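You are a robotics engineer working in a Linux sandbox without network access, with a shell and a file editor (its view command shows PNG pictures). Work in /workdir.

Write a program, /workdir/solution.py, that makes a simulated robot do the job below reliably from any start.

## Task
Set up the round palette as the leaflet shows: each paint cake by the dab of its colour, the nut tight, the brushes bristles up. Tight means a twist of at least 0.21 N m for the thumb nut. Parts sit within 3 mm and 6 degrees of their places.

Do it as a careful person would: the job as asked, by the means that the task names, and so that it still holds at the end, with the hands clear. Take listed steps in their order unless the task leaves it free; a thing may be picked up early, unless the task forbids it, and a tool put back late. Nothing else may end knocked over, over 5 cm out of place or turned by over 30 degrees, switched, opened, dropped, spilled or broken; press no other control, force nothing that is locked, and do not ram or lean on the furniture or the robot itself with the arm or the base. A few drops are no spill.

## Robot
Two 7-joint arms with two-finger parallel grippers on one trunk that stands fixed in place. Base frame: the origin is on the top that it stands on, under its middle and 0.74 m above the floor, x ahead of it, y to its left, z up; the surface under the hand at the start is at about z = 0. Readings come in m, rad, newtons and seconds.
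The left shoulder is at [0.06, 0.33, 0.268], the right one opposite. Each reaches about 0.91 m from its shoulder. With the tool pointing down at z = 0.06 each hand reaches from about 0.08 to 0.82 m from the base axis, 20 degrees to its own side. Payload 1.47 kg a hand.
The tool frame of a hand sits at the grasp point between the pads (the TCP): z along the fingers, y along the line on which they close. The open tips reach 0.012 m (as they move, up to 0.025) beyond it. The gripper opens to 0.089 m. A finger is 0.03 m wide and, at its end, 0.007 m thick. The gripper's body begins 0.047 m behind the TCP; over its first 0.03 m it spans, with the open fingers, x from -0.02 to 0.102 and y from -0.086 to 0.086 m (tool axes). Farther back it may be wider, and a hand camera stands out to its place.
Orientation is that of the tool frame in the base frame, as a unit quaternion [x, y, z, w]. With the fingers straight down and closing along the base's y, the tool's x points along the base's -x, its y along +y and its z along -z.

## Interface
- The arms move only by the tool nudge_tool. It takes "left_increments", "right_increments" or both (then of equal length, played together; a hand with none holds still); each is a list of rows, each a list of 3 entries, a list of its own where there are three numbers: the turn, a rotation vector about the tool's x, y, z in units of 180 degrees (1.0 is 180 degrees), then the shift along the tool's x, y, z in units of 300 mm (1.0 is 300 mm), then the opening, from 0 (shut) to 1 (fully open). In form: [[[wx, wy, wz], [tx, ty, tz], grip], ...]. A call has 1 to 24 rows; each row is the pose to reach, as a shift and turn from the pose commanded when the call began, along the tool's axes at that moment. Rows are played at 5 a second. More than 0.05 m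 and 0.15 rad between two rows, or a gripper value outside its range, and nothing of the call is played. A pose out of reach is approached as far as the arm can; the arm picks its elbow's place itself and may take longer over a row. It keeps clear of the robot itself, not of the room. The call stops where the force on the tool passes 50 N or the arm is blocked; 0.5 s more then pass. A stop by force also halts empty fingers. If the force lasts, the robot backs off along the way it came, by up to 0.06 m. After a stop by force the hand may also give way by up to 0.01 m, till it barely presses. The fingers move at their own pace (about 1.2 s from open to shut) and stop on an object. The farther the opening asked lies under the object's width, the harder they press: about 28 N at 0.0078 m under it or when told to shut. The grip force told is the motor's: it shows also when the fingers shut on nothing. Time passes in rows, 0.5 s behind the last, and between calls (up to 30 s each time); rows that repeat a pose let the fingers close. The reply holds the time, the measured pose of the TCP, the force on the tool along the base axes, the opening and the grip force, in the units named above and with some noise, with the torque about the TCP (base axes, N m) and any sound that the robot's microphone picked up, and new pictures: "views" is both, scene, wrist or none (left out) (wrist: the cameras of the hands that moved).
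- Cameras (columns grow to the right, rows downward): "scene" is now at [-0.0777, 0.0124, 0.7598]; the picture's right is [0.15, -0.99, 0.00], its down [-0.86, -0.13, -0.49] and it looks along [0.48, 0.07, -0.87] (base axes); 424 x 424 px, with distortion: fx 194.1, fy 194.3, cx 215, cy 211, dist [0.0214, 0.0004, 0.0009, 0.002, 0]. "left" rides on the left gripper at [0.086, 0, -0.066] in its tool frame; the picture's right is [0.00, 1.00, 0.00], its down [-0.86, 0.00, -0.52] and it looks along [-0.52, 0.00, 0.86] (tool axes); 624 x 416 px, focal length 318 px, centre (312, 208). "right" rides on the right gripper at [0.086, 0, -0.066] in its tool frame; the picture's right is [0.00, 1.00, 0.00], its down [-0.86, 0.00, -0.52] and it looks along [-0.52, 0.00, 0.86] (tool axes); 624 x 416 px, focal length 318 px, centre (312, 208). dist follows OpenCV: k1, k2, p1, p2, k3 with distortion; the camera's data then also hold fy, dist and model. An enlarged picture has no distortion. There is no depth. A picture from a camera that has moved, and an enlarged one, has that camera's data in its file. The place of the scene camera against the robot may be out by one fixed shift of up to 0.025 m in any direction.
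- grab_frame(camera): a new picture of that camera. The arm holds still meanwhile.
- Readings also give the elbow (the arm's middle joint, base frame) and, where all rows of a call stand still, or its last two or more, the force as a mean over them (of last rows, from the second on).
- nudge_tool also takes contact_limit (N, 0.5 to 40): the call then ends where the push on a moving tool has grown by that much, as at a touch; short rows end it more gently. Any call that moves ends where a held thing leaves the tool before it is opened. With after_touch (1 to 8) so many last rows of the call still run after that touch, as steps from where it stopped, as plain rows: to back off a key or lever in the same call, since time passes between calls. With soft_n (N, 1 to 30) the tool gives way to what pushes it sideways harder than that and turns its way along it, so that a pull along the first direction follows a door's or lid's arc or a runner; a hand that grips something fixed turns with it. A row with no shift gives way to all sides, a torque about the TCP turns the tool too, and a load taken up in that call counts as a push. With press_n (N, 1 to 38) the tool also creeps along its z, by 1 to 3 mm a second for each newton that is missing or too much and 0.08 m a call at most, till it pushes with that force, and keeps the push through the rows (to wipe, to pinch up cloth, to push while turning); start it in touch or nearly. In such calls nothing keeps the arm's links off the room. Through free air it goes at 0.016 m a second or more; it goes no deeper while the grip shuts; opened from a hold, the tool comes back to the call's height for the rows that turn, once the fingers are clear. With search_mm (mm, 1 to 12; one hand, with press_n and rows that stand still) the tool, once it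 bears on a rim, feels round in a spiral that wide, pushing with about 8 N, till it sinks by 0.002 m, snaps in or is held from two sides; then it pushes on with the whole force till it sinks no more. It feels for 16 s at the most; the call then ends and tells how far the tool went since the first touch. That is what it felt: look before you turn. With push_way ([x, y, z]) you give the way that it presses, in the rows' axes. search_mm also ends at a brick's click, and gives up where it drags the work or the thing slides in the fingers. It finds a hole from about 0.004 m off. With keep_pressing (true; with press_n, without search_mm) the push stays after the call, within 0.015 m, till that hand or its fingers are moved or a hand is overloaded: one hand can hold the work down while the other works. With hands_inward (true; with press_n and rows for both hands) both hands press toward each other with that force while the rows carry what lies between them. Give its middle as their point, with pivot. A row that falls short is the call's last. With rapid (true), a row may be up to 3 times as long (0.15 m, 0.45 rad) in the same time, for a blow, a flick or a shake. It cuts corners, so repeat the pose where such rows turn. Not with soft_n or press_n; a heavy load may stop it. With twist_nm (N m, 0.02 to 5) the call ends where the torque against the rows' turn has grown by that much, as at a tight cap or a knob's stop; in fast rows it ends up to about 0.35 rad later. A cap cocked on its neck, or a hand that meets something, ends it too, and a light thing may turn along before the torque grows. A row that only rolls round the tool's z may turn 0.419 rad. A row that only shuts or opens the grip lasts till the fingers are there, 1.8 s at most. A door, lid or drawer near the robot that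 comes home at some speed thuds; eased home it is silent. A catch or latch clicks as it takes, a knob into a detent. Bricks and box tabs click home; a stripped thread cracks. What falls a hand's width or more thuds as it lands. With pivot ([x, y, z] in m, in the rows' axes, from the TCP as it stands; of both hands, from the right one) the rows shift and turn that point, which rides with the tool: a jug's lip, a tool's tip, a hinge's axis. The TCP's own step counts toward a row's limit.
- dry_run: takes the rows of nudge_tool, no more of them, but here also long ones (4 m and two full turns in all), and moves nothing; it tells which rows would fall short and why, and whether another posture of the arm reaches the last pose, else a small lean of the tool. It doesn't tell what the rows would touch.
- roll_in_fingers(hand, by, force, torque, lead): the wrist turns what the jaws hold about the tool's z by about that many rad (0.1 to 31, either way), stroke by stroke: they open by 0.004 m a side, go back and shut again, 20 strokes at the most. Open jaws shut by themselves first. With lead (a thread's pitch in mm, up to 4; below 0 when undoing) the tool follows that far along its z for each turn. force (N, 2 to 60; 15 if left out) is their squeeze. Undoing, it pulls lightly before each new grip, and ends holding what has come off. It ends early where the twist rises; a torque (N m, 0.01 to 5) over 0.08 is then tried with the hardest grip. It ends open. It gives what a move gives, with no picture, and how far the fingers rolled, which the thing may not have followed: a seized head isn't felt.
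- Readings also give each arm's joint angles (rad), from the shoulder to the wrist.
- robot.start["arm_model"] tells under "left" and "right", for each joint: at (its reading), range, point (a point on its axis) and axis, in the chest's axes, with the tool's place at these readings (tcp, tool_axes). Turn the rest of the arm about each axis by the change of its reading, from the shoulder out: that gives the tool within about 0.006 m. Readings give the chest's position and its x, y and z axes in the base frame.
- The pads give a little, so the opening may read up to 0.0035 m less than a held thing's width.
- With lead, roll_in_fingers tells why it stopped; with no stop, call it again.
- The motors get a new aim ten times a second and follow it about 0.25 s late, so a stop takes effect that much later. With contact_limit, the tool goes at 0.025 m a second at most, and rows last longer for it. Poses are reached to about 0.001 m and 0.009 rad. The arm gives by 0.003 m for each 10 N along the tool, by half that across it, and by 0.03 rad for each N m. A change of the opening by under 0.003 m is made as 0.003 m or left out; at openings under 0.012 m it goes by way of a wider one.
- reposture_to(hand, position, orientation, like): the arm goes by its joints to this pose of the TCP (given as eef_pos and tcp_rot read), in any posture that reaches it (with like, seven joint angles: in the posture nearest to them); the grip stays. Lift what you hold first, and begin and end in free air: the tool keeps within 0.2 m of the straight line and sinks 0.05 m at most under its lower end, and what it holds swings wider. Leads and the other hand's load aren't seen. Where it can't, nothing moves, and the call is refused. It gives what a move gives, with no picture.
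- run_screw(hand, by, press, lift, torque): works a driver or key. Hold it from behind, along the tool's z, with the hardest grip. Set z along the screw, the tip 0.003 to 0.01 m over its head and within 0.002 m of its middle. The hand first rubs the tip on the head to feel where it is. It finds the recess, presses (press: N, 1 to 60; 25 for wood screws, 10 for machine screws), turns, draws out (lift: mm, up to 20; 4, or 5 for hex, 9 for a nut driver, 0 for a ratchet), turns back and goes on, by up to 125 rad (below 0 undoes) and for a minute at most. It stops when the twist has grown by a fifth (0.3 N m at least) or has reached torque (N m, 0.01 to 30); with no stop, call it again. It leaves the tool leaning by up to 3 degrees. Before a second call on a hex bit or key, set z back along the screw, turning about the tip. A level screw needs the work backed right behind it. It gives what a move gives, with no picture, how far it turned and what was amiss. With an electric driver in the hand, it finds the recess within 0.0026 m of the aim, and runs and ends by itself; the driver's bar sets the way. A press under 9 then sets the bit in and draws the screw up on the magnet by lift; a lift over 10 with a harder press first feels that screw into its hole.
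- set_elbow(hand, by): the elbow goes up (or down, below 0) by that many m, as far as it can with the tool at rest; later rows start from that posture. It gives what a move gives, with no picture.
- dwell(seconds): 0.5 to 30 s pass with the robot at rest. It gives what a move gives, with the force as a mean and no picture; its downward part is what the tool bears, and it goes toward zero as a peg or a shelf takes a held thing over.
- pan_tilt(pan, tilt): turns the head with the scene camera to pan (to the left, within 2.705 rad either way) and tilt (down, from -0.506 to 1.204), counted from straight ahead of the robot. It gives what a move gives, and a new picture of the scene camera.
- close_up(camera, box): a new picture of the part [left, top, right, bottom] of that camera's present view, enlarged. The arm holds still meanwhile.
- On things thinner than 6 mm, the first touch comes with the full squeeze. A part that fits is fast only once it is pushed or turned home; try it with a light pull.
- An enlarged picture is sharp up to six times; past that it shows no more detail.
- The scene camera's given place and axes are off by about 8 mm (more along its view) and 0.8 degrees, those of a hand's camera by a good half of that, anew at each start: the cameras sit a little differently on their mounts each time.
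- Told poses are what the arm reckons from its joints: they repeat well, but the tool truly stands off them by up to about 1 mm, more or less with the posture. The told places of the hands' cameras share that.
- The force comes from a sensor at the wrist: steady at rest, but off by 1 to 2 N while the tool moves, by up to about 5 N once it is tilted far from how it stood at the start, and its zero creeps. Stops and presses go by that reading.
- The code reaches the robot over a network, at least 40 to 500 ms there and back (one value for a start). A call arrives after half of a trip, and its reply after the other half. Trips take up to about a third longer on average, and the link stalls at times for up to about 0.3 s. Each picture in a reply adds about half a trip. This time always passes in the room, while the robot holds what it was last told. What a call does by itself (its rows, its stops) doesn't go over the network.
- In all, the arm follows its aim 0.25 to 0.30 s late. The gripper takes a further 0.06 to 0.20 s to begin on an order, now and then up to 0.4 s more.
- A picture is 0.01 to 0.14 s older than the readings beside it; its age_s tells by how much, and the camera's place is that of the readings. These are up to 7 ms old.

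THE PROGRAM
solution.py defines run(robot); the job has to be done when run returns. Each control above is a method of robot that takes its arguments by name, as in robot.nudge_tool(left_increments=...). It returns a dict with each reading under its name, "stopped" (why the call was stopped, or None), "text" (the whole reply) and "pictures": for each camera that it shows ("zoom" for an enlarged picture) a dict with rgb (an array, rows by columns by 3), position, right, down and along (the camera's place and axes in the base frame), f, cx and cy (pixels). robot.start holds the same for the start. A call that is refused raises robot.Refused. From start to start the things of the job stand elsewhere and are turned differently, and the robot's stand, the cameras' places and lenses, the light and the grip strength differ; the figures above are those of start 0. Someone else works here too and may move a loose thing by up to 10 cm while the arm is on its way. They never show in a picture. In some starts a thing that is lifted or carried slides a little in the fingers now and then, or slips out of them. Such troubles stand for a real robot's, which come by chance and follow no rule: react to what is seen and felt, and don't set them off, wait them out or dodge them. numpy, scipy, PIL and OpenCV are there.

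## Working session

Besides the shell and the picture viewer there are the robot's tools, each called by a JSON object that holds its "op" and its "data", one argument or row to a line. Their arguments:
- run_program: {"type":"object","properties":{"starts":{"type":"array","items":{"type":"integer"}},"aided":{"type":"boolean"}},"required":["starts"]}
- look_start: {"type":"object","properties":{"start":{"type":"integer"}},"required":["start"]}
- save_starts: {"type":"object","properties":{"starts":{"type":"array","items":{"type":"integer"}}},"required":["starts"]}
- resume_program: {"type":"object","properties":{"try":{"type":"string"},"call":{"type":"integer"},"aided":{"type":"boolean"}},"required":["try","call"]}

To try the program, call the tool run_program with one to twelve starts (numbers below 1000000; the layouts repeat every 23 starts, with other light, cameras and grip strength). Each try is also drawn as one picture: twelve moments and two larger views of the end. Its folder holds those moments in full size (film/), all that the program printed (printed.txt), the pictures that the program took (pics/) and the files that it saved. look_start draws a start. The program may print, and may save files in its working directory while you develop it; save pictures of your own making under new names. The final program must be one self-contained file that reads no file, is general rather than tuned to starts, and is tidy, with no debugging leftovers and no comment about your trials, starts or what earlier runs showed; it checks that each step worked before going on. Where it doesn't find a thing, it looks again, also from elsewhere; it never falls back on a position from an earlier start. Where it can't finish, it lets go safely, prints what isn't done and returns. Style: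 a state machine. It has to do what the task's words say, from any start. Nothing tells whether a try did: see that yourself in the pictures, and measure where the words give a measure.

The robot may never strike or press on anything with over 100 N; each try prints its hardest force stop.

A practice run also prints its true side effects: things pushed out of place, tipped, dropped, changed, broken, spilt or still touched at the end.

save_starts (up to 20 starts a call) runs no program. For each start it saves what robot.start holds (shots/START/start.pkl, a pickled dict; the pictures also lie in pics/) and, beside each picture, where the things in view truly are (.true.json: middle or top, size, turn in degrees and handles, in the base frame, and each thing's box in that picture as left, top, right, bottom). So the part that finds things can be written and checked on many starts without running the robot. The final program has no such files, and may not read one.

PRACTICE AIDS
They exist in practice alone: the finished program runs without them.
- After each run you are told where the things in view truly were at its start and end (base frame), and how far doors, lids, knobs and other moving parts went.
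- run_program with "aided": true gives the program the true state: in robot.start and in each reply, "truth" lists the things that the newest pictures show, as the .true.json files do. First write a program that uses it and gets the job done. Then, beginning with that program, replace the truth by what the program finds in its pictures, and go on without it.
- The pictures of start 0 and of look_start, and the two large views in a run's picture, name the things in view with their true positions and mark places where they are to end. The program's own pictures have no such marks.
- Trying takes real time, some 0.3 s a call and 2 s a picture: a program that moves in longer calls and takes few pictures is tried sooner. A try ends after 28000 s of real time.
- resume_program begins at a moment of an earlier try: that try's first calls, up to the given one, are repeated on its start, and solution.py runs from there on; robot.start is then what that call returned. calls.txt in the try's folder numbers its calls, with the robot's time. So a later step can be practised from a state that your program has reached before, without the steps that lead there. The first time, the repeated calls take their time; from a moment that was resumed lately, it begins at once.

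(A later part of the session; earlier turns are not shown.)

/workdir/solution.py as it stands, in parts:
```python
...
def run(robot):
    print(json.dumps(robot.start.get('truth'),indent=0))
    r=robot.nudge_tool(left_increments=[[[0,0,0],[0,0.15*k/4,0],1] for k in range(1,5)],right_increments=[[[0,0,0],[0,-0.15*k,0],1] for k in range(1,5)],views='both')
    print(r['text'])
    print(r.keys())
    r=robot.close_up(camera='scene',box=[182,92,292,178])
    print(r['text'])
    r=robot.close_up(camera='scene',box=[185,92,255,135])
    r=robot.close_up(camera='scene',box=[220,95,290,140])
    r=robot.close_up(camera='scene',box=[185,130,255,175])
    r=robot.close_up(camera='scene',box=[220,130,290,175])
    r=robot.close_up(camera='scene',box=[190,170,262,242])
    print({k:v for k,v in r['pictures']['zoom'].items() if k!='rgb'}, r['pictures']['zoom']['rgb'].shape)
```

View /workdir/pics/m.png

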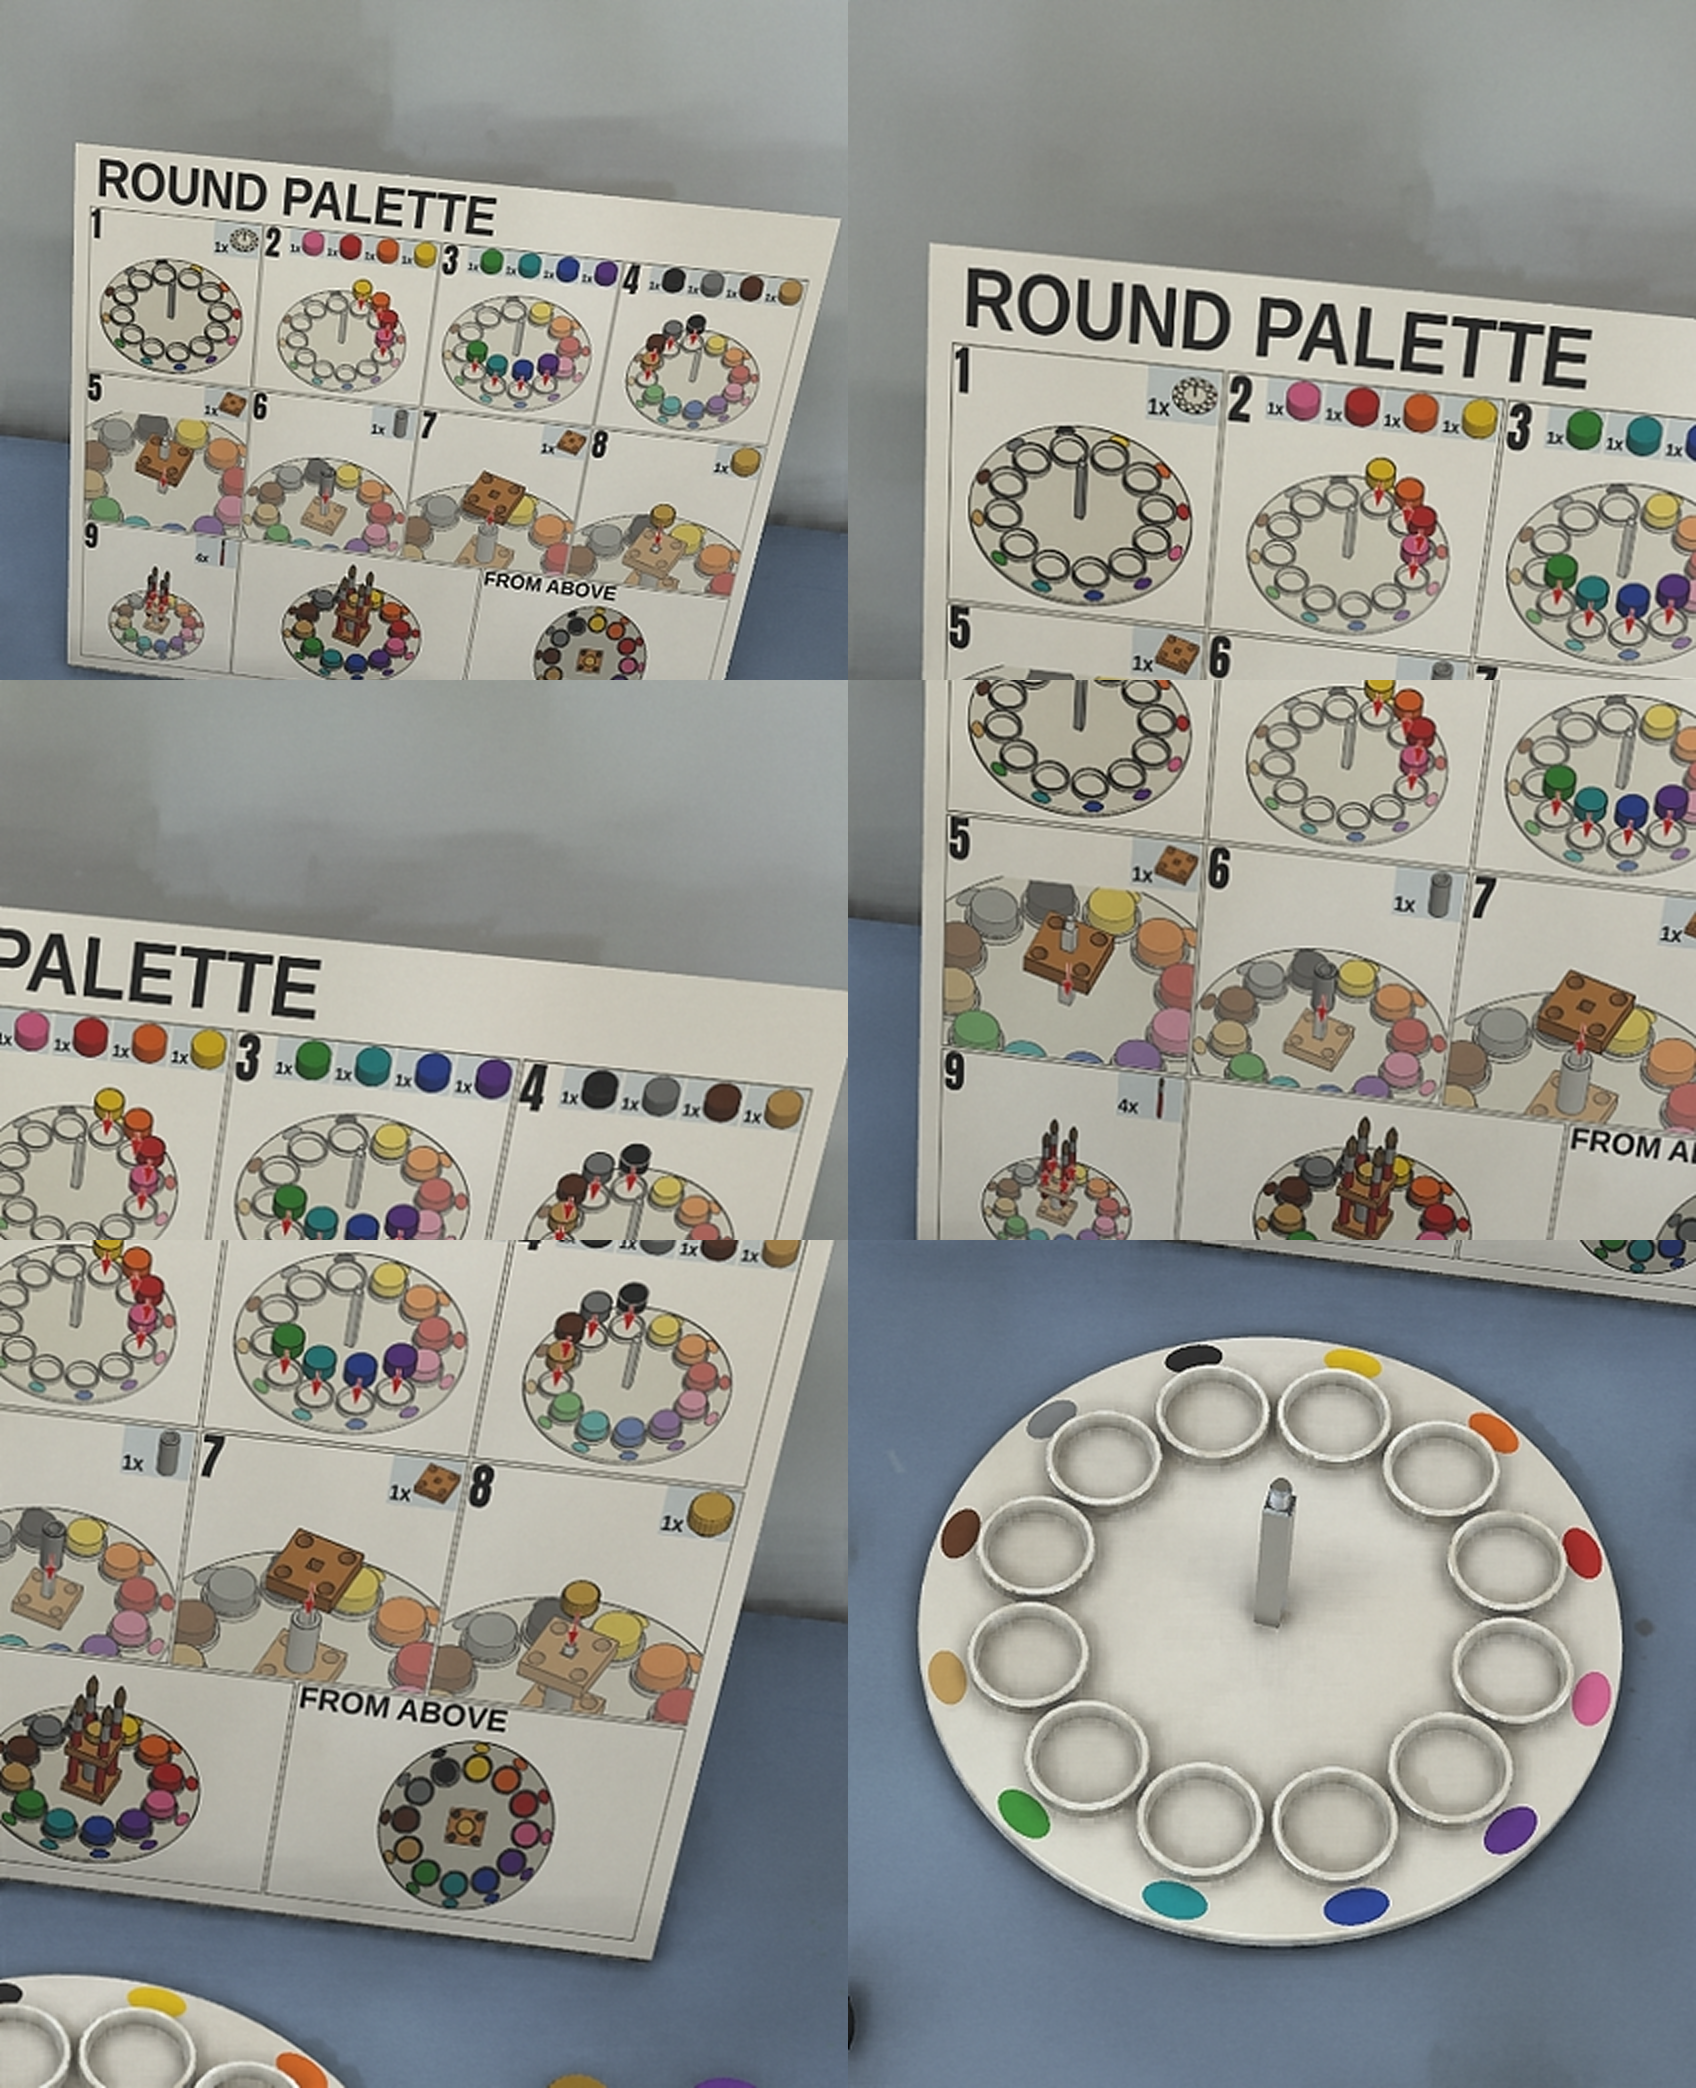

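View /workdir/runs/003_start0/film.png

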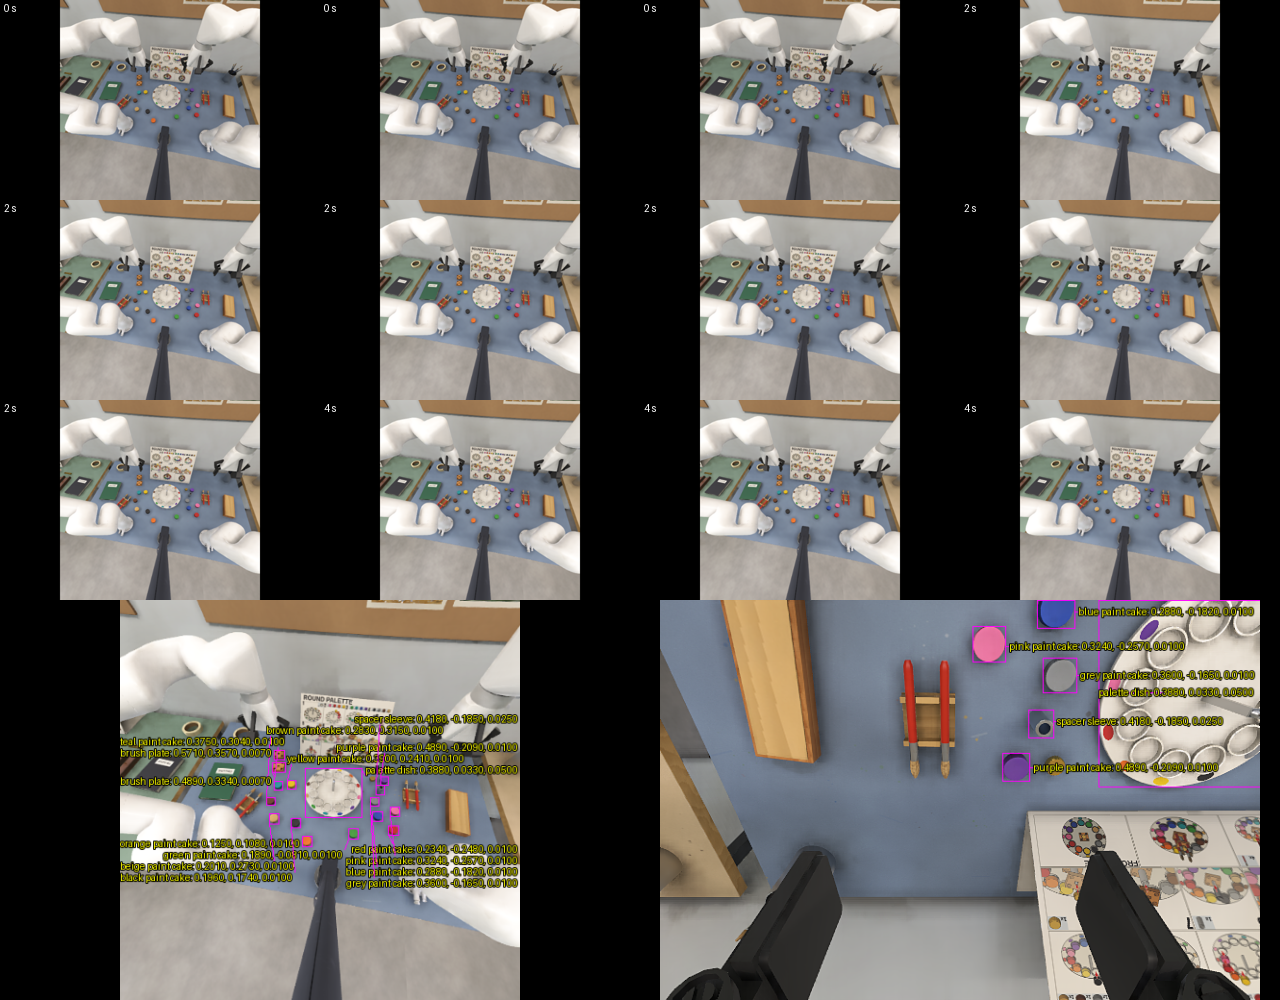

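```bash
cd /workdir; cat > /tmp/a.py <<'E'
import pickle,json,numpy as np
from scipy.spatial.transform import Rotation as Ro
np.set_printoptions(precision=4,suppress=True,linewidth=200)
import cv2
img=np.full((900,1300,3),255,np.uint8)
def px(p): return (int(650-p[1]*1000),int(800-p[0]*1000))
cols=dict(yellow=(0,220,255),orange=(0,130,255),red=(0,0,220),pink=(180,120,255),purple=(160,40,120),blue=(220,60,30),teal=(160,160,0),green=(40,160,40),beige=(120,180,220),brown=(30,60,100),grey=(128,128,128),black=(0,0,0))
for s in range(12):
    d=pickle.load(open(f'shots/{s}/start.pkl','rb'))
    th={}
    for c in ['scene','left','right']:
        for t in json.load(open(f'shots/{s}/pics/000_{c}.true.json'))['things']:
            th[(t['name'],tuple(t['centre']))]=t
    print(s,'L',d['left_eef_pos'],'R',d['right_eef_pos'],d['head pan, tilt'],d['chest position'])
    for h in ['left','right']:
        p=d['pictures'][h]; R=Ro.from_quat(d[h+'_tcp_rot']).as_matrix()
        print('  ',h,R.T@(p['position']-d[h+'_eef_pos']),R.T@p['along'],p['f'],p.get('dist'),p['rgb'].shape)
    p=d['pictures']['scene'];print('   scene',p['position'],p['f'],p.get('dist'))
    for (n,c),t in th.items():
        if 'cake' in n: cv2.circle(img,px(c),19,cols[n.split()[0]],2)
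        else:
            if 'dish' in n: cv2.circle(img,px(c),136,(200,200,200),1)
            else: cv2.putText(img,n.split()[-1][:2]+str(s),px(c),0,0.5,(0,0,0),1)
            print('    ',n,c,t['size'],t['yaw'],end=';')
    print()
cv2.circle(img,px((0,0)),5,(0,0,0),-1)
for y in (.33,-.33): cv2.circle(img,px((0.06,y)),60,(0,0,0),1)
cv2.imwrite('pics/m.png',img)
E
python3 /tmp/a.py
```

```text
0 L [0.3985, 0.2362, 0.2976] R [0.3749, -0.1137, 0.3607] [0.148, 1.059] [0.0001, -0.0, 0.2679]
   left [ 0.0866  0.0004 -0.0668] [-0.5167  0.0012  0.8561] 317.6 None (416, 624, 3)
   right [ 0.0859  0.0005 -0.0663] [-0.5163  0.0014  0.8563] 317.6 None (416, 624, 3)
   scene [-0.0777  0.0124  0.7598] 194.1 [0.0214 0.0004 0.0009 0.002  0.    ]
     palette dish (0.388, 0.033, 0.05) [0.272, 0.272, 0.1] -98.0;     brush plate (0.571, 0.357, 0.007) [0.056, 0.056, 0.014] -165.0;     brush plate (0.489, 0.334, 0.007) [0.056, 0.056, 0.014] -82.0;     spacer sleeve (0.418, -0.185, 0.025) [0.023, 0.023, 0.05] 86.0;
1 L [0.3264, 0.2161, 0.3837] R [0.4447, -0.1281, 0.2879] [0.178, 1.126] [-0.0, 0.0001, 0.2679]
   left [ 0.0865  0.0002 -0.0667] [-0.5174 -0.0001  0.8557] 317.6 None (416, 624, 3)
   right [ 0.0863  0.0006 -0.0663] [-0.5181 -0.0001  0.8553] 317.6 None (416, 624, 3)
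   scene [-0.0846  0.0136  0.7546] 161.6 [0.0214 0.0004 0.0009 0.002  0.    ]
     palette dish (0.32, 0.084, 0.05) [0.272, 0.272, 0.1] -82.0;     brush plate (0.519, 0.087, 0.007) [0.056, 0.056, 0.014] 91.0;     brush plate (0.485, 0.336, 0.007) [0.056, 0.056, 0.014] -22.0;     spacer sleeve (0.233, -0.143, 0.025) [0.023, 0.023, 0.05] 143.0;
2 L [0.4077, 0.2191, 0.3008] R [0.3842, -0.0764, 0.3281] [0.094, 1.087] [-0.0, -0.0002, 0.2681]
   left [ 0.0866  0.0004 -0.0668] [-0.517   0.001   0.8559] 317.6 None (416, 624, 3)
   right [ 0.086   0.0003 -0.0664] [-0.517   0.0019  0.856 ] 317.6 None (416, 624, 3)
   scene [-0.0799  0.0076  0.7575] 174.2 [0.0214 0.0004 0.0009 0.002  0.    ]
     palette dish (0.35, 0.08, 0.05) [0.272, 0.272, 0.1] -90.0;     brush plate (0.453, 0.273, 0.007) [0.056, 0.056, 0.014] 16.0;     brush plate (0.611, 0.432, 0.007) [0.056, 0.056, 0.014] 152.0;     spacer sleeve (0.097, 0.013, 0.025) [0.023, 0.023, 0.05] -177.0;
3 L [0.1866, 0.7101, 0.3052] R [0.3908, 0.0244, 0.3738] [0.316, 1.155] [0.0, 0.0001, 0.2681]
   left [ 0.086   0.     -0.0672] [-0.5181 -0.001   0.8553] 317.6 None (416, 624, 3)
   right [ 0.0859 -0.0005 -0.0663] [-0.519  -0.0003  0.8548] 317.6 None (416, 624, 3)
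   scene [-0.0902  0.0228  0.7522] 183.3 [0.0214 0.0004 0.0009 0.002  0.    ]
     palette dish (0.344, 0.176, 0.05) [0.272, 0.272, 0.1] -89.0;     brush plate (0.359, 0.428, 0.007) [0.056, 0.056, 0.014] -135.0;     brush plate (0.497, 0.505, 0.007) [0.056, 0.056, 0.014] 139.0;     spacer sleeve (0.457, -0.076, 0.025) [0.023, 0.023, 0.05] -62.0;
4 L [0.3894, -0.0393, 0.316] R [0.0679, -0.7307, 0.3681] [-0.506, 1.115] [-0.0002, -0.0003, 0.268]
   left [ 0.0867  0.0002 -0.0667] [-0.516  -0.0006  0.8566] 317.6 None (416, 624, 3)
   right [ 0.0861  0.0008 -0.0667] [-0.5162 -0.0012  0.8565] 317.6 None (416, 624, 3)
   scene [-0.0921 -0.0377  0.7554] 164.0 [0.0214 0.0004 0.0009 0.002  0.    ]
     palette dish (0.3, -0.27, 0.05) [0.272, 0.272, 0.1] -90.0;     brush plate (0.419, -0.08, 0.007) [0.056, 0.056, 0.014] -165.0;     brush plate (0.561, 0.071, 0.007) [0.056, 0.056, 0.014] 16.0;     spacer sleeve (0.469, -0.151, 0.025) [0.023, 0.023, 0.05] 160.0;
5 L [0.3365, 0.3178, 0.3787] R [0.4619, -0.0316, 0.2928] [0.314, 0.986] [-0.0, 0.0001, 0.2679]
   left [ 0.0866  0.0001 -0.067 ] [-0.5162  0.0001  0.8564] 317.6 None (416, 624, 3)
   right [ 0.0861  0.0004 -0.0665] [-0.5167 -0.0004  0.8562] 317.6 None (416, 624, 3)
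   scene [-0.0743  0.0278  0.7661] 200.9 [0.0214 0.0004 0.0009 0.002  0.    ]
     palette dish (0.389, 0.166, 0.05) [0.272, 0.272, 0.1] -88.0;     brush plate (0.49, 0.356, 0.007) [0.056, 0.056, 0.014] 96.0;     brush plate (0.487, 0.457, 0.007) [0.056, 0.056, 0.014] -59.0;     spacer sleeve (0.164, -0.05, 0.025) [0.023, 0.023, 0.05] 146.0;     class brush (0.345, 0.586, 0.018) [0.012, 0.012, 0.162] -84.0;
6 L [0.3203, 0.2255, 0.3848] R [0.3776, -0.1035, 0.3754] [0.208, 1.065] [-0.0001, 0.0001, 0.2679]
   left [ 0.0866  0.0003 -0.0668] [-0.5173 -0.0016  0.8558] 317.6 None (416, 624, 3)
   right [ 0.087   0.0006 -0.0666] [-0.517  -0.0011  0.856 ] 317.6 None (416, 624, 3)
   scene [-0.0792  0.017   0.7593] 166.7 [0.0214 0.0004 0.0009 0.002  0.    ]
     palette dish (0.35, 0.08, 0.05) [0.272, 0.272, 0.1] -90.0;     brush plate (0.495, 0.295, 0.007) [0.056, 0.056, 0.014] 33.0;     brush plate (0.562, 0.395, 0.007) [0.056, 0.056, 0.014] 30.0;     spacer sleeve (0.517, -0.119, 0.025) [0.023, 0.023, 0.05] 96.0;
7 L [0.4972, 0.4377, 0.2918] R [0.4983, -0.0866, 0.3112] [0.211, 1.08] [0.0001, 0.0001, 0.2678]
   left [ 0.0865  0.0003 -0.0668] [-0.5173  0.0002  0.8558] 317.6 None (416, 624, 3)
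   right [ 0.086   0.0007 -0.0666] [-0.5177  0.      0.8556] 317.6 None (416, 624, 3)
   scene [-0.0806  0.017   0.7581] 169.2 [0.0214 0.0004 0.0009 0.002  0.    ]
     palette dish (0.343, 0.067, 0.05) [0.272, 0.272, 0.1] -91.0;     brush plate (0.57, 0.346, 0.007) [0.056, 0.056, 0.014] -99.0;     brush plate (0.52, 0.477, 0.007) [0.056, 0.056, 0.014] -4.0;     spacer sleeve (0.514, -0.018, 0.025) [0.023, 0.023, 0.05] 100.0;
8 L [0.3945, 0.2414, 0.323] R [0.3835, -0.0789, 0.3843] [0.176, 1.049] [-0.0001, -0.0, 0.268]
   left [ 0.0867  0.0003 -0.0668] [-0.5162  0.0012  0.8565] 317.6 None (416, 624, 3)
   right [ 0.0862  0.0007 -0.0667] [-0.516   0.0013  0.8565] 317.6 None (416, 624, 3)
   scene [-0.0772  0.0148  0.7606] 210.9 [0.0214 0.0004 0.0009 0.002  0.    ]
     palette dish (0.386, 0.079, 0.05) [0.272, 0.272, 0.1] -90.0;     brush plate (0.458, 0.284, 0.007) [0.056, 0.056, 0.014] -71.0;     brush plate (0.615, 0.343, 0.007) [0.056, 0.056, 0.014] -4.0;     spacer sleeve (0.481, -0.23, 0.025) [0.023, 0.023, 0.05] -56.0;
9 L [0.3806, 0.4763, 0.3128] R [0.3875, 0.0541, 0.3037] [0.274, 1.058] [-0.0, 0.0001, 0.2681]
   left [ 0.0866  0.0004 -0.067 ] [-0.5175  0.      0.8557] 317.6 None (416, 624, 3)
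   right [ 0.0857  0.0006 -0.0664] [-0.5185  0.0003  0.8551] 317.6 None (416, 624, 3)
   scene [-0.0797  0.0226  0.7599] 219.4 [0.0214 0.0004 0.0009 0.002  0.    ]
     palette dish (0.35, 0.18, 0.05) [0.272, 0.272, 0.1] -90.0;     brush plate (0.463, 0.369, 0.007) [0.056, 0.056, 0.014] -169.0;     brush plate (0.56, 0.441, 0.007) [0.056, 0.056, 0.014] -4.0;     spacer sleeve (0.104, 0.121, 0.025) [0.023, 0.023, 0.05] -47.0;     class brush (0.432, 0.562, 0.018) [0.012, 0.012, 0.162] -106.0;     class brush (0.419, 0.519, 0.018) [0.012, 0.012, 0.162] -106.0;     class brush (0.328, -0.189, 0.018) [0.012, 0.012, 0.162] -118.0;     class brush (0.307, -0.228, 0.018) [0.012, 0.012, 0.162] -118.0;
10 L [0.3703, 0.1287, 0.3466] R [0.3373, -0.1992, 0.3843] [-0.093, 1.208] [0.0, 0.0001, 0.2681]
   left [ 0.0869 -0.0002 -0.0667] [-0.517   0.0002  0.856 ] 317.6 None (416, 624, 3)
   right [ 0.0869 -0.0003 -0.0665] [-0.5174  0.0006  0.8557] 317.6 None (416, 624, 3)
   scene [-0.0924 -0.0063  0.7485] 178.5 [0.0214 0.0004 0.0009 0.002  0.    ]
     palette dish (0.224, -0.01, 0.05) [0.272, 0.272, 0.1] -90.0;     brush plate (0.442, 0.25, 0.007) [0.056, 0.056, 0.014] -90.0;     brush plate (-0.023, 0.209, 0.007) [0.056, 0.056, 0.014] 90.0;     spacer sleeve (0.43, -0.268, 0.025) [0.023, 0.023, 0.05] 111.0;
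11 L [0.3841, -0.0745, 0.3267] R [0.4142, -0.4573, 0.3416] [-0.367, 1.058] [-0.0, -0.0001, 0.2679]
   left [ 0.0867  0.0001 -0.0668] [-0.5173  0.0014  0.8558] 317.6 None (416, 624, 3)
   right [ 0.0845  0.0006 -0.0636] [-0.5165  0.0006  0.8563] 317.6 None (416, 624, 3)
   scene [-0.0821 -0.0298  0.76  ] 200.8 [0.0214 0.0004 0.0009 0.002  0.    ]
     palette dish (0.35, -0.22, 0.05) [0.272, 0.272, 0.1] -90.0;     brush plate (0.458, -0.023, 0.007) [0.056, 0.056, 0.014] -104.0;     brush plate (0.522, 0.078, 0.007) [0.056, 0.056, 0.014] 178.0;     spacer sleeve (0.522, -0.574, 0.025) [0.023, 0.023, 0.05] 92.0;     class brush (0.325, 0.204, 0.018) [0.012, 0.012, 0.162] -99.0;     class brush (0.318, 0.16, 0.018) [0.012, 0.012, 0.162] -99.0;
```

View /workdir/pics/m.png

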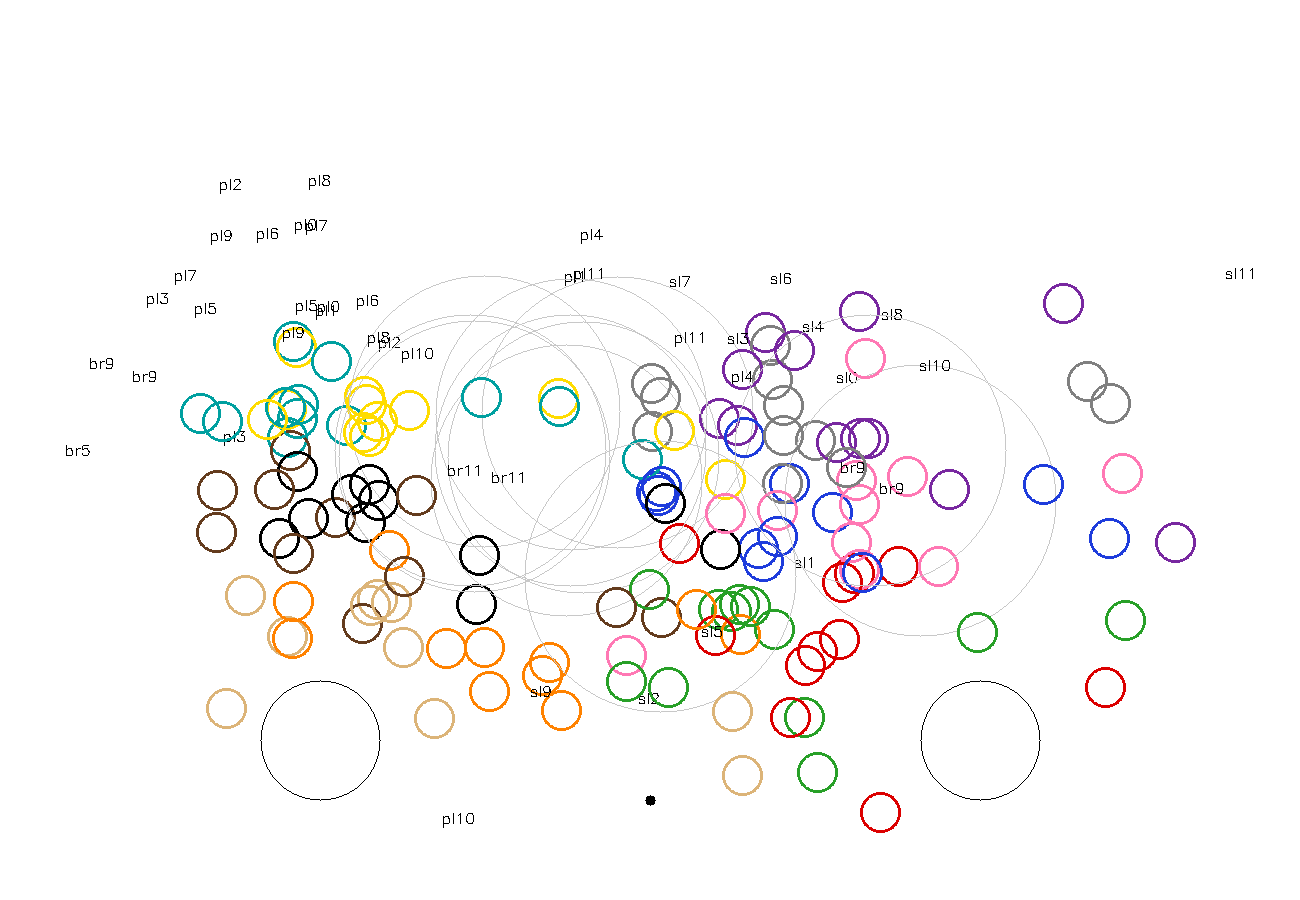

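```bash
mkdir -p /workdir/dev && cd /workdir && cat > dev/xl.py <<'E'
# experiment helpers (development only)
import numpy as np, pickle
from scipy.spatial.transform import Rotation as Ro
np.set_printoptions(precision=4,suppress=True,linewidth=200)
def down(yaw=0,tilt=0):
    """yaw (deg) about base z from the start orientation; tilt (deg) about tool y"""
    return Ro.from_euler('z',yaw,degrees=True).as_matrix()@np.diag([-1.,1,-1])@Ro.from_euler('y',tilt,degrees=True).as_matrix()
class X:
    def __init__(s,robot):
        s.r=robot; s.last=robot.start; s.grip={h:min(1,robot.start[h+'_width']/0.0888) for h in('left','right')}; s.log=[]
    def pose(s,h): return np.array(s.last[h+'_eef_pos']),Ro.from_quat(s.last[h+'_tcp_rot']).as_matrix()
    def go(s,h,p=None,R=None,grip=None,step=0.045,rstep=0.14,hold=0,**kw):
        if grip is not None: s.grip[h]=grip
        p0,R0=s.pose(h)
        p=p0 if p is None else np.array(p,float); R=R0 if R is None else R
        while True:
            p0,R0=s.pose(h)
            d=R0.T@(p-p0); w=Ro.from_matrix(R0.T@R).as_rotvec()
            n=max(1,int(np.ceil(max(np.linalg.norm(d)/step,np.linalg.norm(w)/rstep))))
            m=min(n,24-hold)
            rows=[[(w*k/n/np.pi).tolist(),(d*k/n/0.3).tolist(),s.grip[h]] for k in range(1,m+1)]
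            rows+=[rows[-1]]*hold
            s.last=s.r.nudge_tool(**{h+'_increments':rows},**kw)
            if m==n or s.last['stopped']: break
        p1,R1=s.pose(h)
        print(h,'t',s.last['time_s'],'at',p1,'err',(p1-p)*1000,'rerr %.4f'%Ro.from_matrix(R1.T@R).magnitude(),'F',s.last[h+'_wrist_force'],'w',s.last[h+'_width'],s.last[h+'_gripper_force'],'q',s.last[h+'_joint angles'],s.last['stopped'] or '')
        return s.last
    def shot(s,h,name,box=None):
        r=s.r.grab_frame(camera=h) if box is None else s.r.close_up(camera=h,box=box)
        p=dict(r['pictures'][h if box is None else 'zoom']); p['name']=name; p['hand']=h
        p['state']={k:v for k,v in s.last.items() if k not in('pictures','text')}
        s.log.append(p); return p
    def save(s): pickle.dump(s.log,open('log.pkl','wb'))
def eye(target,R,dist):
    """tool position so that the hand camera looks at target from dist"""
    c=np.array([0.086,0,-0.066]); a=np.array([-0.517,0,0.856])
    return np.array(target)-R@(c+a*dist)
E
cat > solution.py <<'E'
import sys; sys.path.insert(0,'/workdir/dev')
from xl import *
def run(robot):
    x=X(robot)
    D=np.array([0.388,0.033,0.006])
    x.go('left',[0.35,0.45,0.35],down(0))
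    for yaw,tilt,d in [(0,31,0.33),(0,0,0.3),(60,31,0.3),(60,0,0.27),(110,20,0.3),(-50,15,0.28),(0,31,0.24)]:
        R=down(yaw,tilt); x.go('right',eye(D,R,d),R,hold=2); p=x.shot('right','dish')
        print(p['position'],p['along'])
    x.shot('right','dishz',[234,156,390,260])
    x.shot('right','dishz',[380,156,536,260])
    R=down(0,0); x.go('right',eye(D+[0,0,0.08],R,0.2),R,hold=2); x.shot('right','post'); x.shot('right','postz',[260,173,364,243])
    for nm,t in [('sleeve',[0.418,-0.185,0.04]),('nut',[0.49,-0.155,0.01]),('brush',[0.41,-0.37,0.02])]:
        for yaw,tilt,d in [(0,31,0.22),(30,-15,0.24)]:
            R=down(yaw,tilt); x.go('right',eye(t,R,d),R,hold=2); x.shot('right',nm)
            if nm!='brush': x.shot('right',nm+'z',[234,156,390,260])
    x.go('right',[0.35,-0.35,0.35],down(0))
    for nm,t in [('plate',[0.489,0.334,0.014])]:
        for yaw,tilt,d in [(0,31,0.22),(30,-15,0.24)]:
            R=down(yaw,tilt); x.go('left',eye(t,R,d),R,hold=2); x.shot('left',nm); x.shot('left',nm+'z',[234,156,390,260])
    x.save()
E
```

```text
(no output)
```

{"op": "run_program", "data": {
  "starts": [0]
}}

```text
start 0: the program ran to its end; ended at 49 s after 43 calls; force stops 0; side effects: none; picture: runs/004_start0/film.png
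truly, at the start (base frame, m): palette dish middle [0.388, 0.033, 0.05], turned -98.0 degrees; yellow paint cake middle [0.39, 0.241, 0.01], turned 20.0 degrees; orange paint cake middle [0.125, 0.108, 0.01], turned -143.0 degrees; red paint cake middle [0.234, -0.248, 0.01], turned 59.0 degrees; pink paint cake middle [0.324, -0.257, 0.01], turned -90.0 degrees; purple paint cake middle [0.489, -0.209, 0.01], turned -101.0 degrees; blue paint cake middle [0.288, -0.182, 0.01], turned -101.0 degrees; teal paint cake middle [0.375, 0.304, 0.01], turned 174.0 degrees; green paint cake middle [0.189, -0.081, 0.01], turned -164.0 degrees; beige paint cake middle [0.201, 0.273, 0.01], turned -155.0 degrees; brown paint cake middle [0.283, 0.315, 0.01], turned -99.0 degrees; grey paint cake middle [0.36, -0.165, 0.01], turned -113.0 degrees; black paint cake middle [0.196, 0.174, 0.01], turned -94.0 degrees; brush plate middle [0.571, 0.357, 0.007], turned -165.0 degrees; brush plate middle [0.489, 0.334, 0.007], turned -82.0 degrees; spacer sleeve middle [0.418, -0.185, 0.025], turned 86.0 degrees
truly, at the end (base frame, m): palette dish middle [0.388, 0.033, 0.05], turned -98.0 degrees; yellow paint cake middle [0.39, 0.241, 0.01], turned 20.0 degrees; orange paint cake middle [0.125, 0.108, 0.01], turned -143.0 degrees; red paint cake middle [0.234, -0.248, 0.01], turned 59.0 degrees; pink paint cake middle [0.324, -0.257, 0.01], turned -90.0 degrees; purple paint cake middle [0.489, -0.209, 0.01], turned -101.0 degrees; blue paint cake middle [0.288, -0.182, 0.01], turned -101.0 degrees; teal paint cake middle [0.375, 0.304, 0.01], turned 174.0 degrees; green paint cake middle [0.189, -0.081, 0.01], turned -164.0 degrees; beige paint cake middle [0.201, 0.273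, 0.01], turned -155.0 degrees; brown paint cake middle [0.283, 0.315, 0.01], turned -99.0 degrees; grey paint cake middle [0.36, -0.165, 0.01], turned -113.0 degrees; black paint cake middle [0.196, 0.174, 0.01], turned -94.0 degrees; brush plate middle [0.571, 0.357, 0.007], turned -165.0 degrees; brush plate middle [0.489, 0.334, 0.007], turned -82.0 degrees; spacer sleeve middle [0.418, -0.185, 0.025], turned 86.0 degrees
6 F [-0.1, 0.1, 0.0] w 0.0888 0.1 q [-0.819, 0.347, 1.702, 2.241, -0.414, 0.99, -3.06] 
[ 0.3186 -0.0873  0.2369] [ 0.2589  0.4503 -0.8545]
right t 13.4 at [0.3794 0.0203 0.1975] err [ -8.489  -13.0051 -11.4269] rerr 0.2714 F [-0.3, -0.5, -0.1] w 0.0888 0.2 q [0.005, 1.689, 2.161, 1.784, -1.581, 2.419, -3.061] 
[ 0.3838 -0.0469  0.2835] [-0.0009  0.2938 -0.9559]
right t 18.5 at [0.3809 0.0419 0.1892] err [ 0.4888 -0.144   0.2298] rerr 0.0036 F [-0.2, 0.0, 0.0] w 0.0888 0.1 q [-0.337, 1.712, 2.039, 1.946, -1.365, 1.852, -0.621] 
[0.3386 0.0931 0.2755] [ 0.1797 -0.2143 -0.9601]
right t 21.1 at [0.4269 0.0331 0.1455] err [-0.276   0.1     0.3639] rerr 0.0033 F [-0.2, 0.4, -0.6] w 0.0888 0.0 q [-0.113, 1.719, 2.009, 1.388, -1.229, 2.098, -1.681] 
[0.3872 0.033  0.2468] [ 0.0059  0.0052 -1.    ]
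right t 23.6 at [0.371  0.033  0.1911] err [ 0.4  0.  -0.1] rerr 0.0045 F [-0.3, -0.1, 0.0] w 0.0888 0.0 q [-0.239, 1.613, 2.039, 1.95, -1.428, 2.019, -1.405] 
right t 26.3 at [ 0.4576 -0.1851  0.1585] err [ 0.3784 -0.1    -0.6359] rerr 0.0059 F [-0.6, 0.6, -0.9] w 0.0888 0.1 q [-0.646, 1.742, 2.018, 1.669, -1.129, 2.271, -1.868] 
right t 29.1 at [ 0.3548 -0.2208  0.1654] err [-0.0908  0.6361  0.5671] rerr 0.0042 F [0.0, -0.3, 0.0] w 0.0888 0.0 q [-1.405, 1.785, 2.091, 2.754, -1.36, 1.784, -2.347] 
right t 32.0 at [ 0.5292 -0.1549  0.1288] err [-0.0216  0.1    -0.3359] rerr 0.0021 F [-0.2, 0.2, -0.6] w 0.0888 0.1 q [-0.496, 1.456, 1.688, 1.337, -1.035, 2.044, -2.149] 
right t 34.8 at [ 0.4267 -0.1919  0.1352] err [-0.1908 -0.4639  0.3671] rerr 0.0039 F [0.4, -0.1, -0.2] w 0.0888 0.2 q [-1.262, 1.665, 1.892, 2.567, -1.534, 1.635, -2.379] 
right t 37.7 at [ 0.4489 -0.37    0.1396] err [-0.3216  0.      0.4641] rerr 0.0033 F [-0.2, 0.4, -0.7] w 0.0888 0.1 q [-1.169, 1.452, 1.763, 1.822, -1.018, 2.126, -2.323] 
right t 40.3 at [ 0.3473 -0.4062  0.1447] err [ 0.4092  0.2361 -0.1329] rerr 0.0028 F [-0.1, -0.2, -0.1] w 0.0888 0.1 q [-2.136, 1.908, 1.991, 2.772, -1.323, 1.775, -3.044] 
right t 43.0 at [ 0.3495 -0.3504  0.3495] err [-0.5 -0.4 -0.5] rerr 0.0082 F [-0.3, 0.0, -0.3] w 0.0888 0.0 q [-1.747, 1.155, 2.438, 2.18, -0.688, 1.92, -2.356] 
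left t 45.4 at [0.5277 0.3331 0.1338] err [-0.5216 -0.9     0.6641] rerr 0.0038 F [0.2, 0.1, 0.9] w 0.0888 0.0 q [2.327, -0.941, -1.946, 1.525, -0.642, 1.778, -2.662] 
left t 48.2 at [0.4262 0.2975 0.1387] err [ 0.3092 -0.0639 -0.1329] rerr 0.0060 F [-0.1, -0.2, -0.2] w 0.0888 0.1 q [1.185, -0.616, -1.028, 2.655, -0.967, 0.873, -1.754]
```

```bash
cd /workdir; head -20 runs/004_start0/printed.txt; ls runs/004_start0; cat > dev/mont.py <<'E'
import cv2,numpy as np
def mont(ims,cols,path='/workdir/pics/m.png',scale=1,rgb=True):
    ims=[np.ascontiguousarray(i[...,::-1] if rgb and i.ndim==3 else i) for i in ims]
    ims=[cv2.cvtColor(i,cv2.COLOR_GRAY2BGR) if i.ndim==2 else i for i in ims]
    if scale!=1: ims=[cv2.resize(i,None,fx=scale,fy=scale,interpolation=cv2.INTER_CUBIC if scale>1 else cv2.INTER_AREA) for i in ims]
    H=max(i.shape[0] for i in ims);W=max(i.shape[1] for i in ims)
    rows=(len(ims)+cols-1)//cols
    o=np.zeros((rows*H,cols*W,3),np.uint8)
    for k,i in enumerate(ims): o[k//cols*H:k//cols*H+i.shape[0],k%cols*W:k%cols*W+i.shape[1]]=i
    cv2.imwrite(path,o)
E
python3 -c "
import sys;sys.path.insert(0,'dev')
from mont import *
import pickle
L=pickle.load(open('runs/004_start0/log.pkl','rb'))
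print([l['name'] for l in L])
mont([L[i]['rgb'] for i in (0,1,2,3,6,7,8,9,10)],3)
mont([l['rgb'] for l in L[11:]],3,'pics/m2.png')
"
```

```text
left t 2.0 at [0.3496 0.4511 0.35  ] err [-0.4  1.1  0. ] rerr 0.0028 F [0.1, -0.2, 0.1] w 0.0888 0.1 q [1.007, -1.031, -0.759, 2.135, -0.656, 1.827, -2.777] 
right t 4.1 at [0.4263 0.033  0.2346] err [-0.6705  0.     -0.5369] rerr 0.0048 F [-0.2, 0.1, -0.6] w 0.0888 0.1 q [0.819, 0.546, -0.272, 1.299, 0.421, 1.784, -2.602] 
[0.3869 0.0334 0.3362] [ 0.0016 -0.0002 -1.    ]
right t 6.1 at [0.319  0.0341 0.1975] err [0.1 1.1 0.7] rerr 0.0057 F [0.3, 0.0, 0.0] w 0.0888 0.1 q [1.141, -0.044, -0.188, 2.182, -0.007, 1.0, -2.18] 
[0.2331 0.0344 0.2639] [ 0.5175  0.0022 -0.8557]
right t 9.2 at [0.408  0.0658 0.2051] err [ 0.4805 -1.0088 -0.0367] rerr 0.0050 F [-0.3, 1.0, -0.5] w 0.0888 0.1 q [0.508, 0.85, 0.74, 1.016, -0.497, 1.988, -3.06] 
[0.3881 0.0318 0.3068] [ 0.0042  0.0016 -1.    ]
right t 11.2 at [ 0.3613 -0.013   0.1703] err [ 0.095   0.4103 -0.82  ] rerr 0.0026 F [-0.1, 0.1, 0.0] w 0.0888 0.1 q [-0.819, 0.347, 1.702, 2.241, -0.414, 0.99, -3.06] 
[ 0.3186 -0.0873  0.2369] [ 0.2589  0.4503 -0.8545]
right t 13.4 at [0.3794 0.0203 0.1975] err [ -8.489  -13.0051 -11.4269] rerr 0.2714 F [-0.3, -0.5, -0.1] w 0.0888 0.2 q [0.005, 1.689, 2.161, 1.784, -1.581, 2.419, -3.061] 
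[ 0.3838 -0.0469  0.2835] [-0.0009  0.2938 -0.9559]
right t 18.5 at [0.3809 0.0419 0.1892] err [ 0.4888 -0.144   0.2298] rerr 0.0036 F [-0.2, 0.0, 0.0] w 0.0888 0.1 q [-0.337, 1.712, 2.039, 1.946, -1.365, 1.852, -0.621] 
[0.3386 0.0931 0.2755] [ 0.1797 -0.2143 -0.9601]
right t 21.1 at [0.4269 0.0331 0.1455] err [-0.276   0.1     0.3639] rerr 0.0033 F [-0.2, 0.4, -0.6] w 0.0888 0.0 q [-0.113, 1.719, 2.009, 1.388, -1.229, 2.098, -1.681] 
[0.3872 0.033  0.2468] [ 0.0059  0.0052 -1.    ]
right t 23.6 at [0.371  0.033  0.1911] err [ 0.4  0.  -0.1] rerr 0.0045 F [-0.3, -0.1, 0.0] w 0.0888 0.0 q [-0.239, 1.613, 2.039, 1.95, -1.428, 2.019, -1.405] 
right t 26.3 at [ 0.4576 -0.1851  0.1585] err [ 0.3784 -0.1    -0.6359] rerr 0.0059 F [-0.6, 0.6, -0.9] w 0.0888 0.1 q [-0.646, 1.742, 2.018, 1.669, -1.129, 2.271, -1.868] 
right t 29.1 at [ 0.3548 -0.2208  0.1654] err [-0.0908  0.6361  0.5671] rerr 0.0042 F [0.0, -0.3, 0.0] w 0.0888 0.0 q [-1.405, 1.785, 2.091, 2.754, -1.36, 1.784, -2.347] 
right t 32.0 at [ 0.5292 -0.1549  0.1288] err [-0.0216  0.1    -0.3359] rerr 0.0021 F [-0.2, 0.2, -0.6] w 0.0888 0.1 q [-0.496, 1.456, 1.688, 1.337, -1.035, 2.044, -2.149] 
right t 34.8 at [ 0.4267 -0.1919  0.1352] err [-0.1908 -0.4639  0.3671] rerr 0.0039 F [0.4, -0.1, -0.2] w 0.0888 0.2 q [-1.262, 1.665, 1.892, 2.567, -1.534, 1.635, -2.379] 
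calls.txt
film
film.png
log.pkl
pics
printed.txt
solution.py
['dish', 'dish', 'dish', 'dish', 'dish', 'dish', 'dish', 'dishz', 'dishz', 'post', 'postz', 'sleeve', 'sleevez', 'sleeve', 'sleevez', 'nut', 'nutz', 'nut', 'nutz', 'brush', 'brush', 'plate', 'platez', 'plate', 'platez']
```

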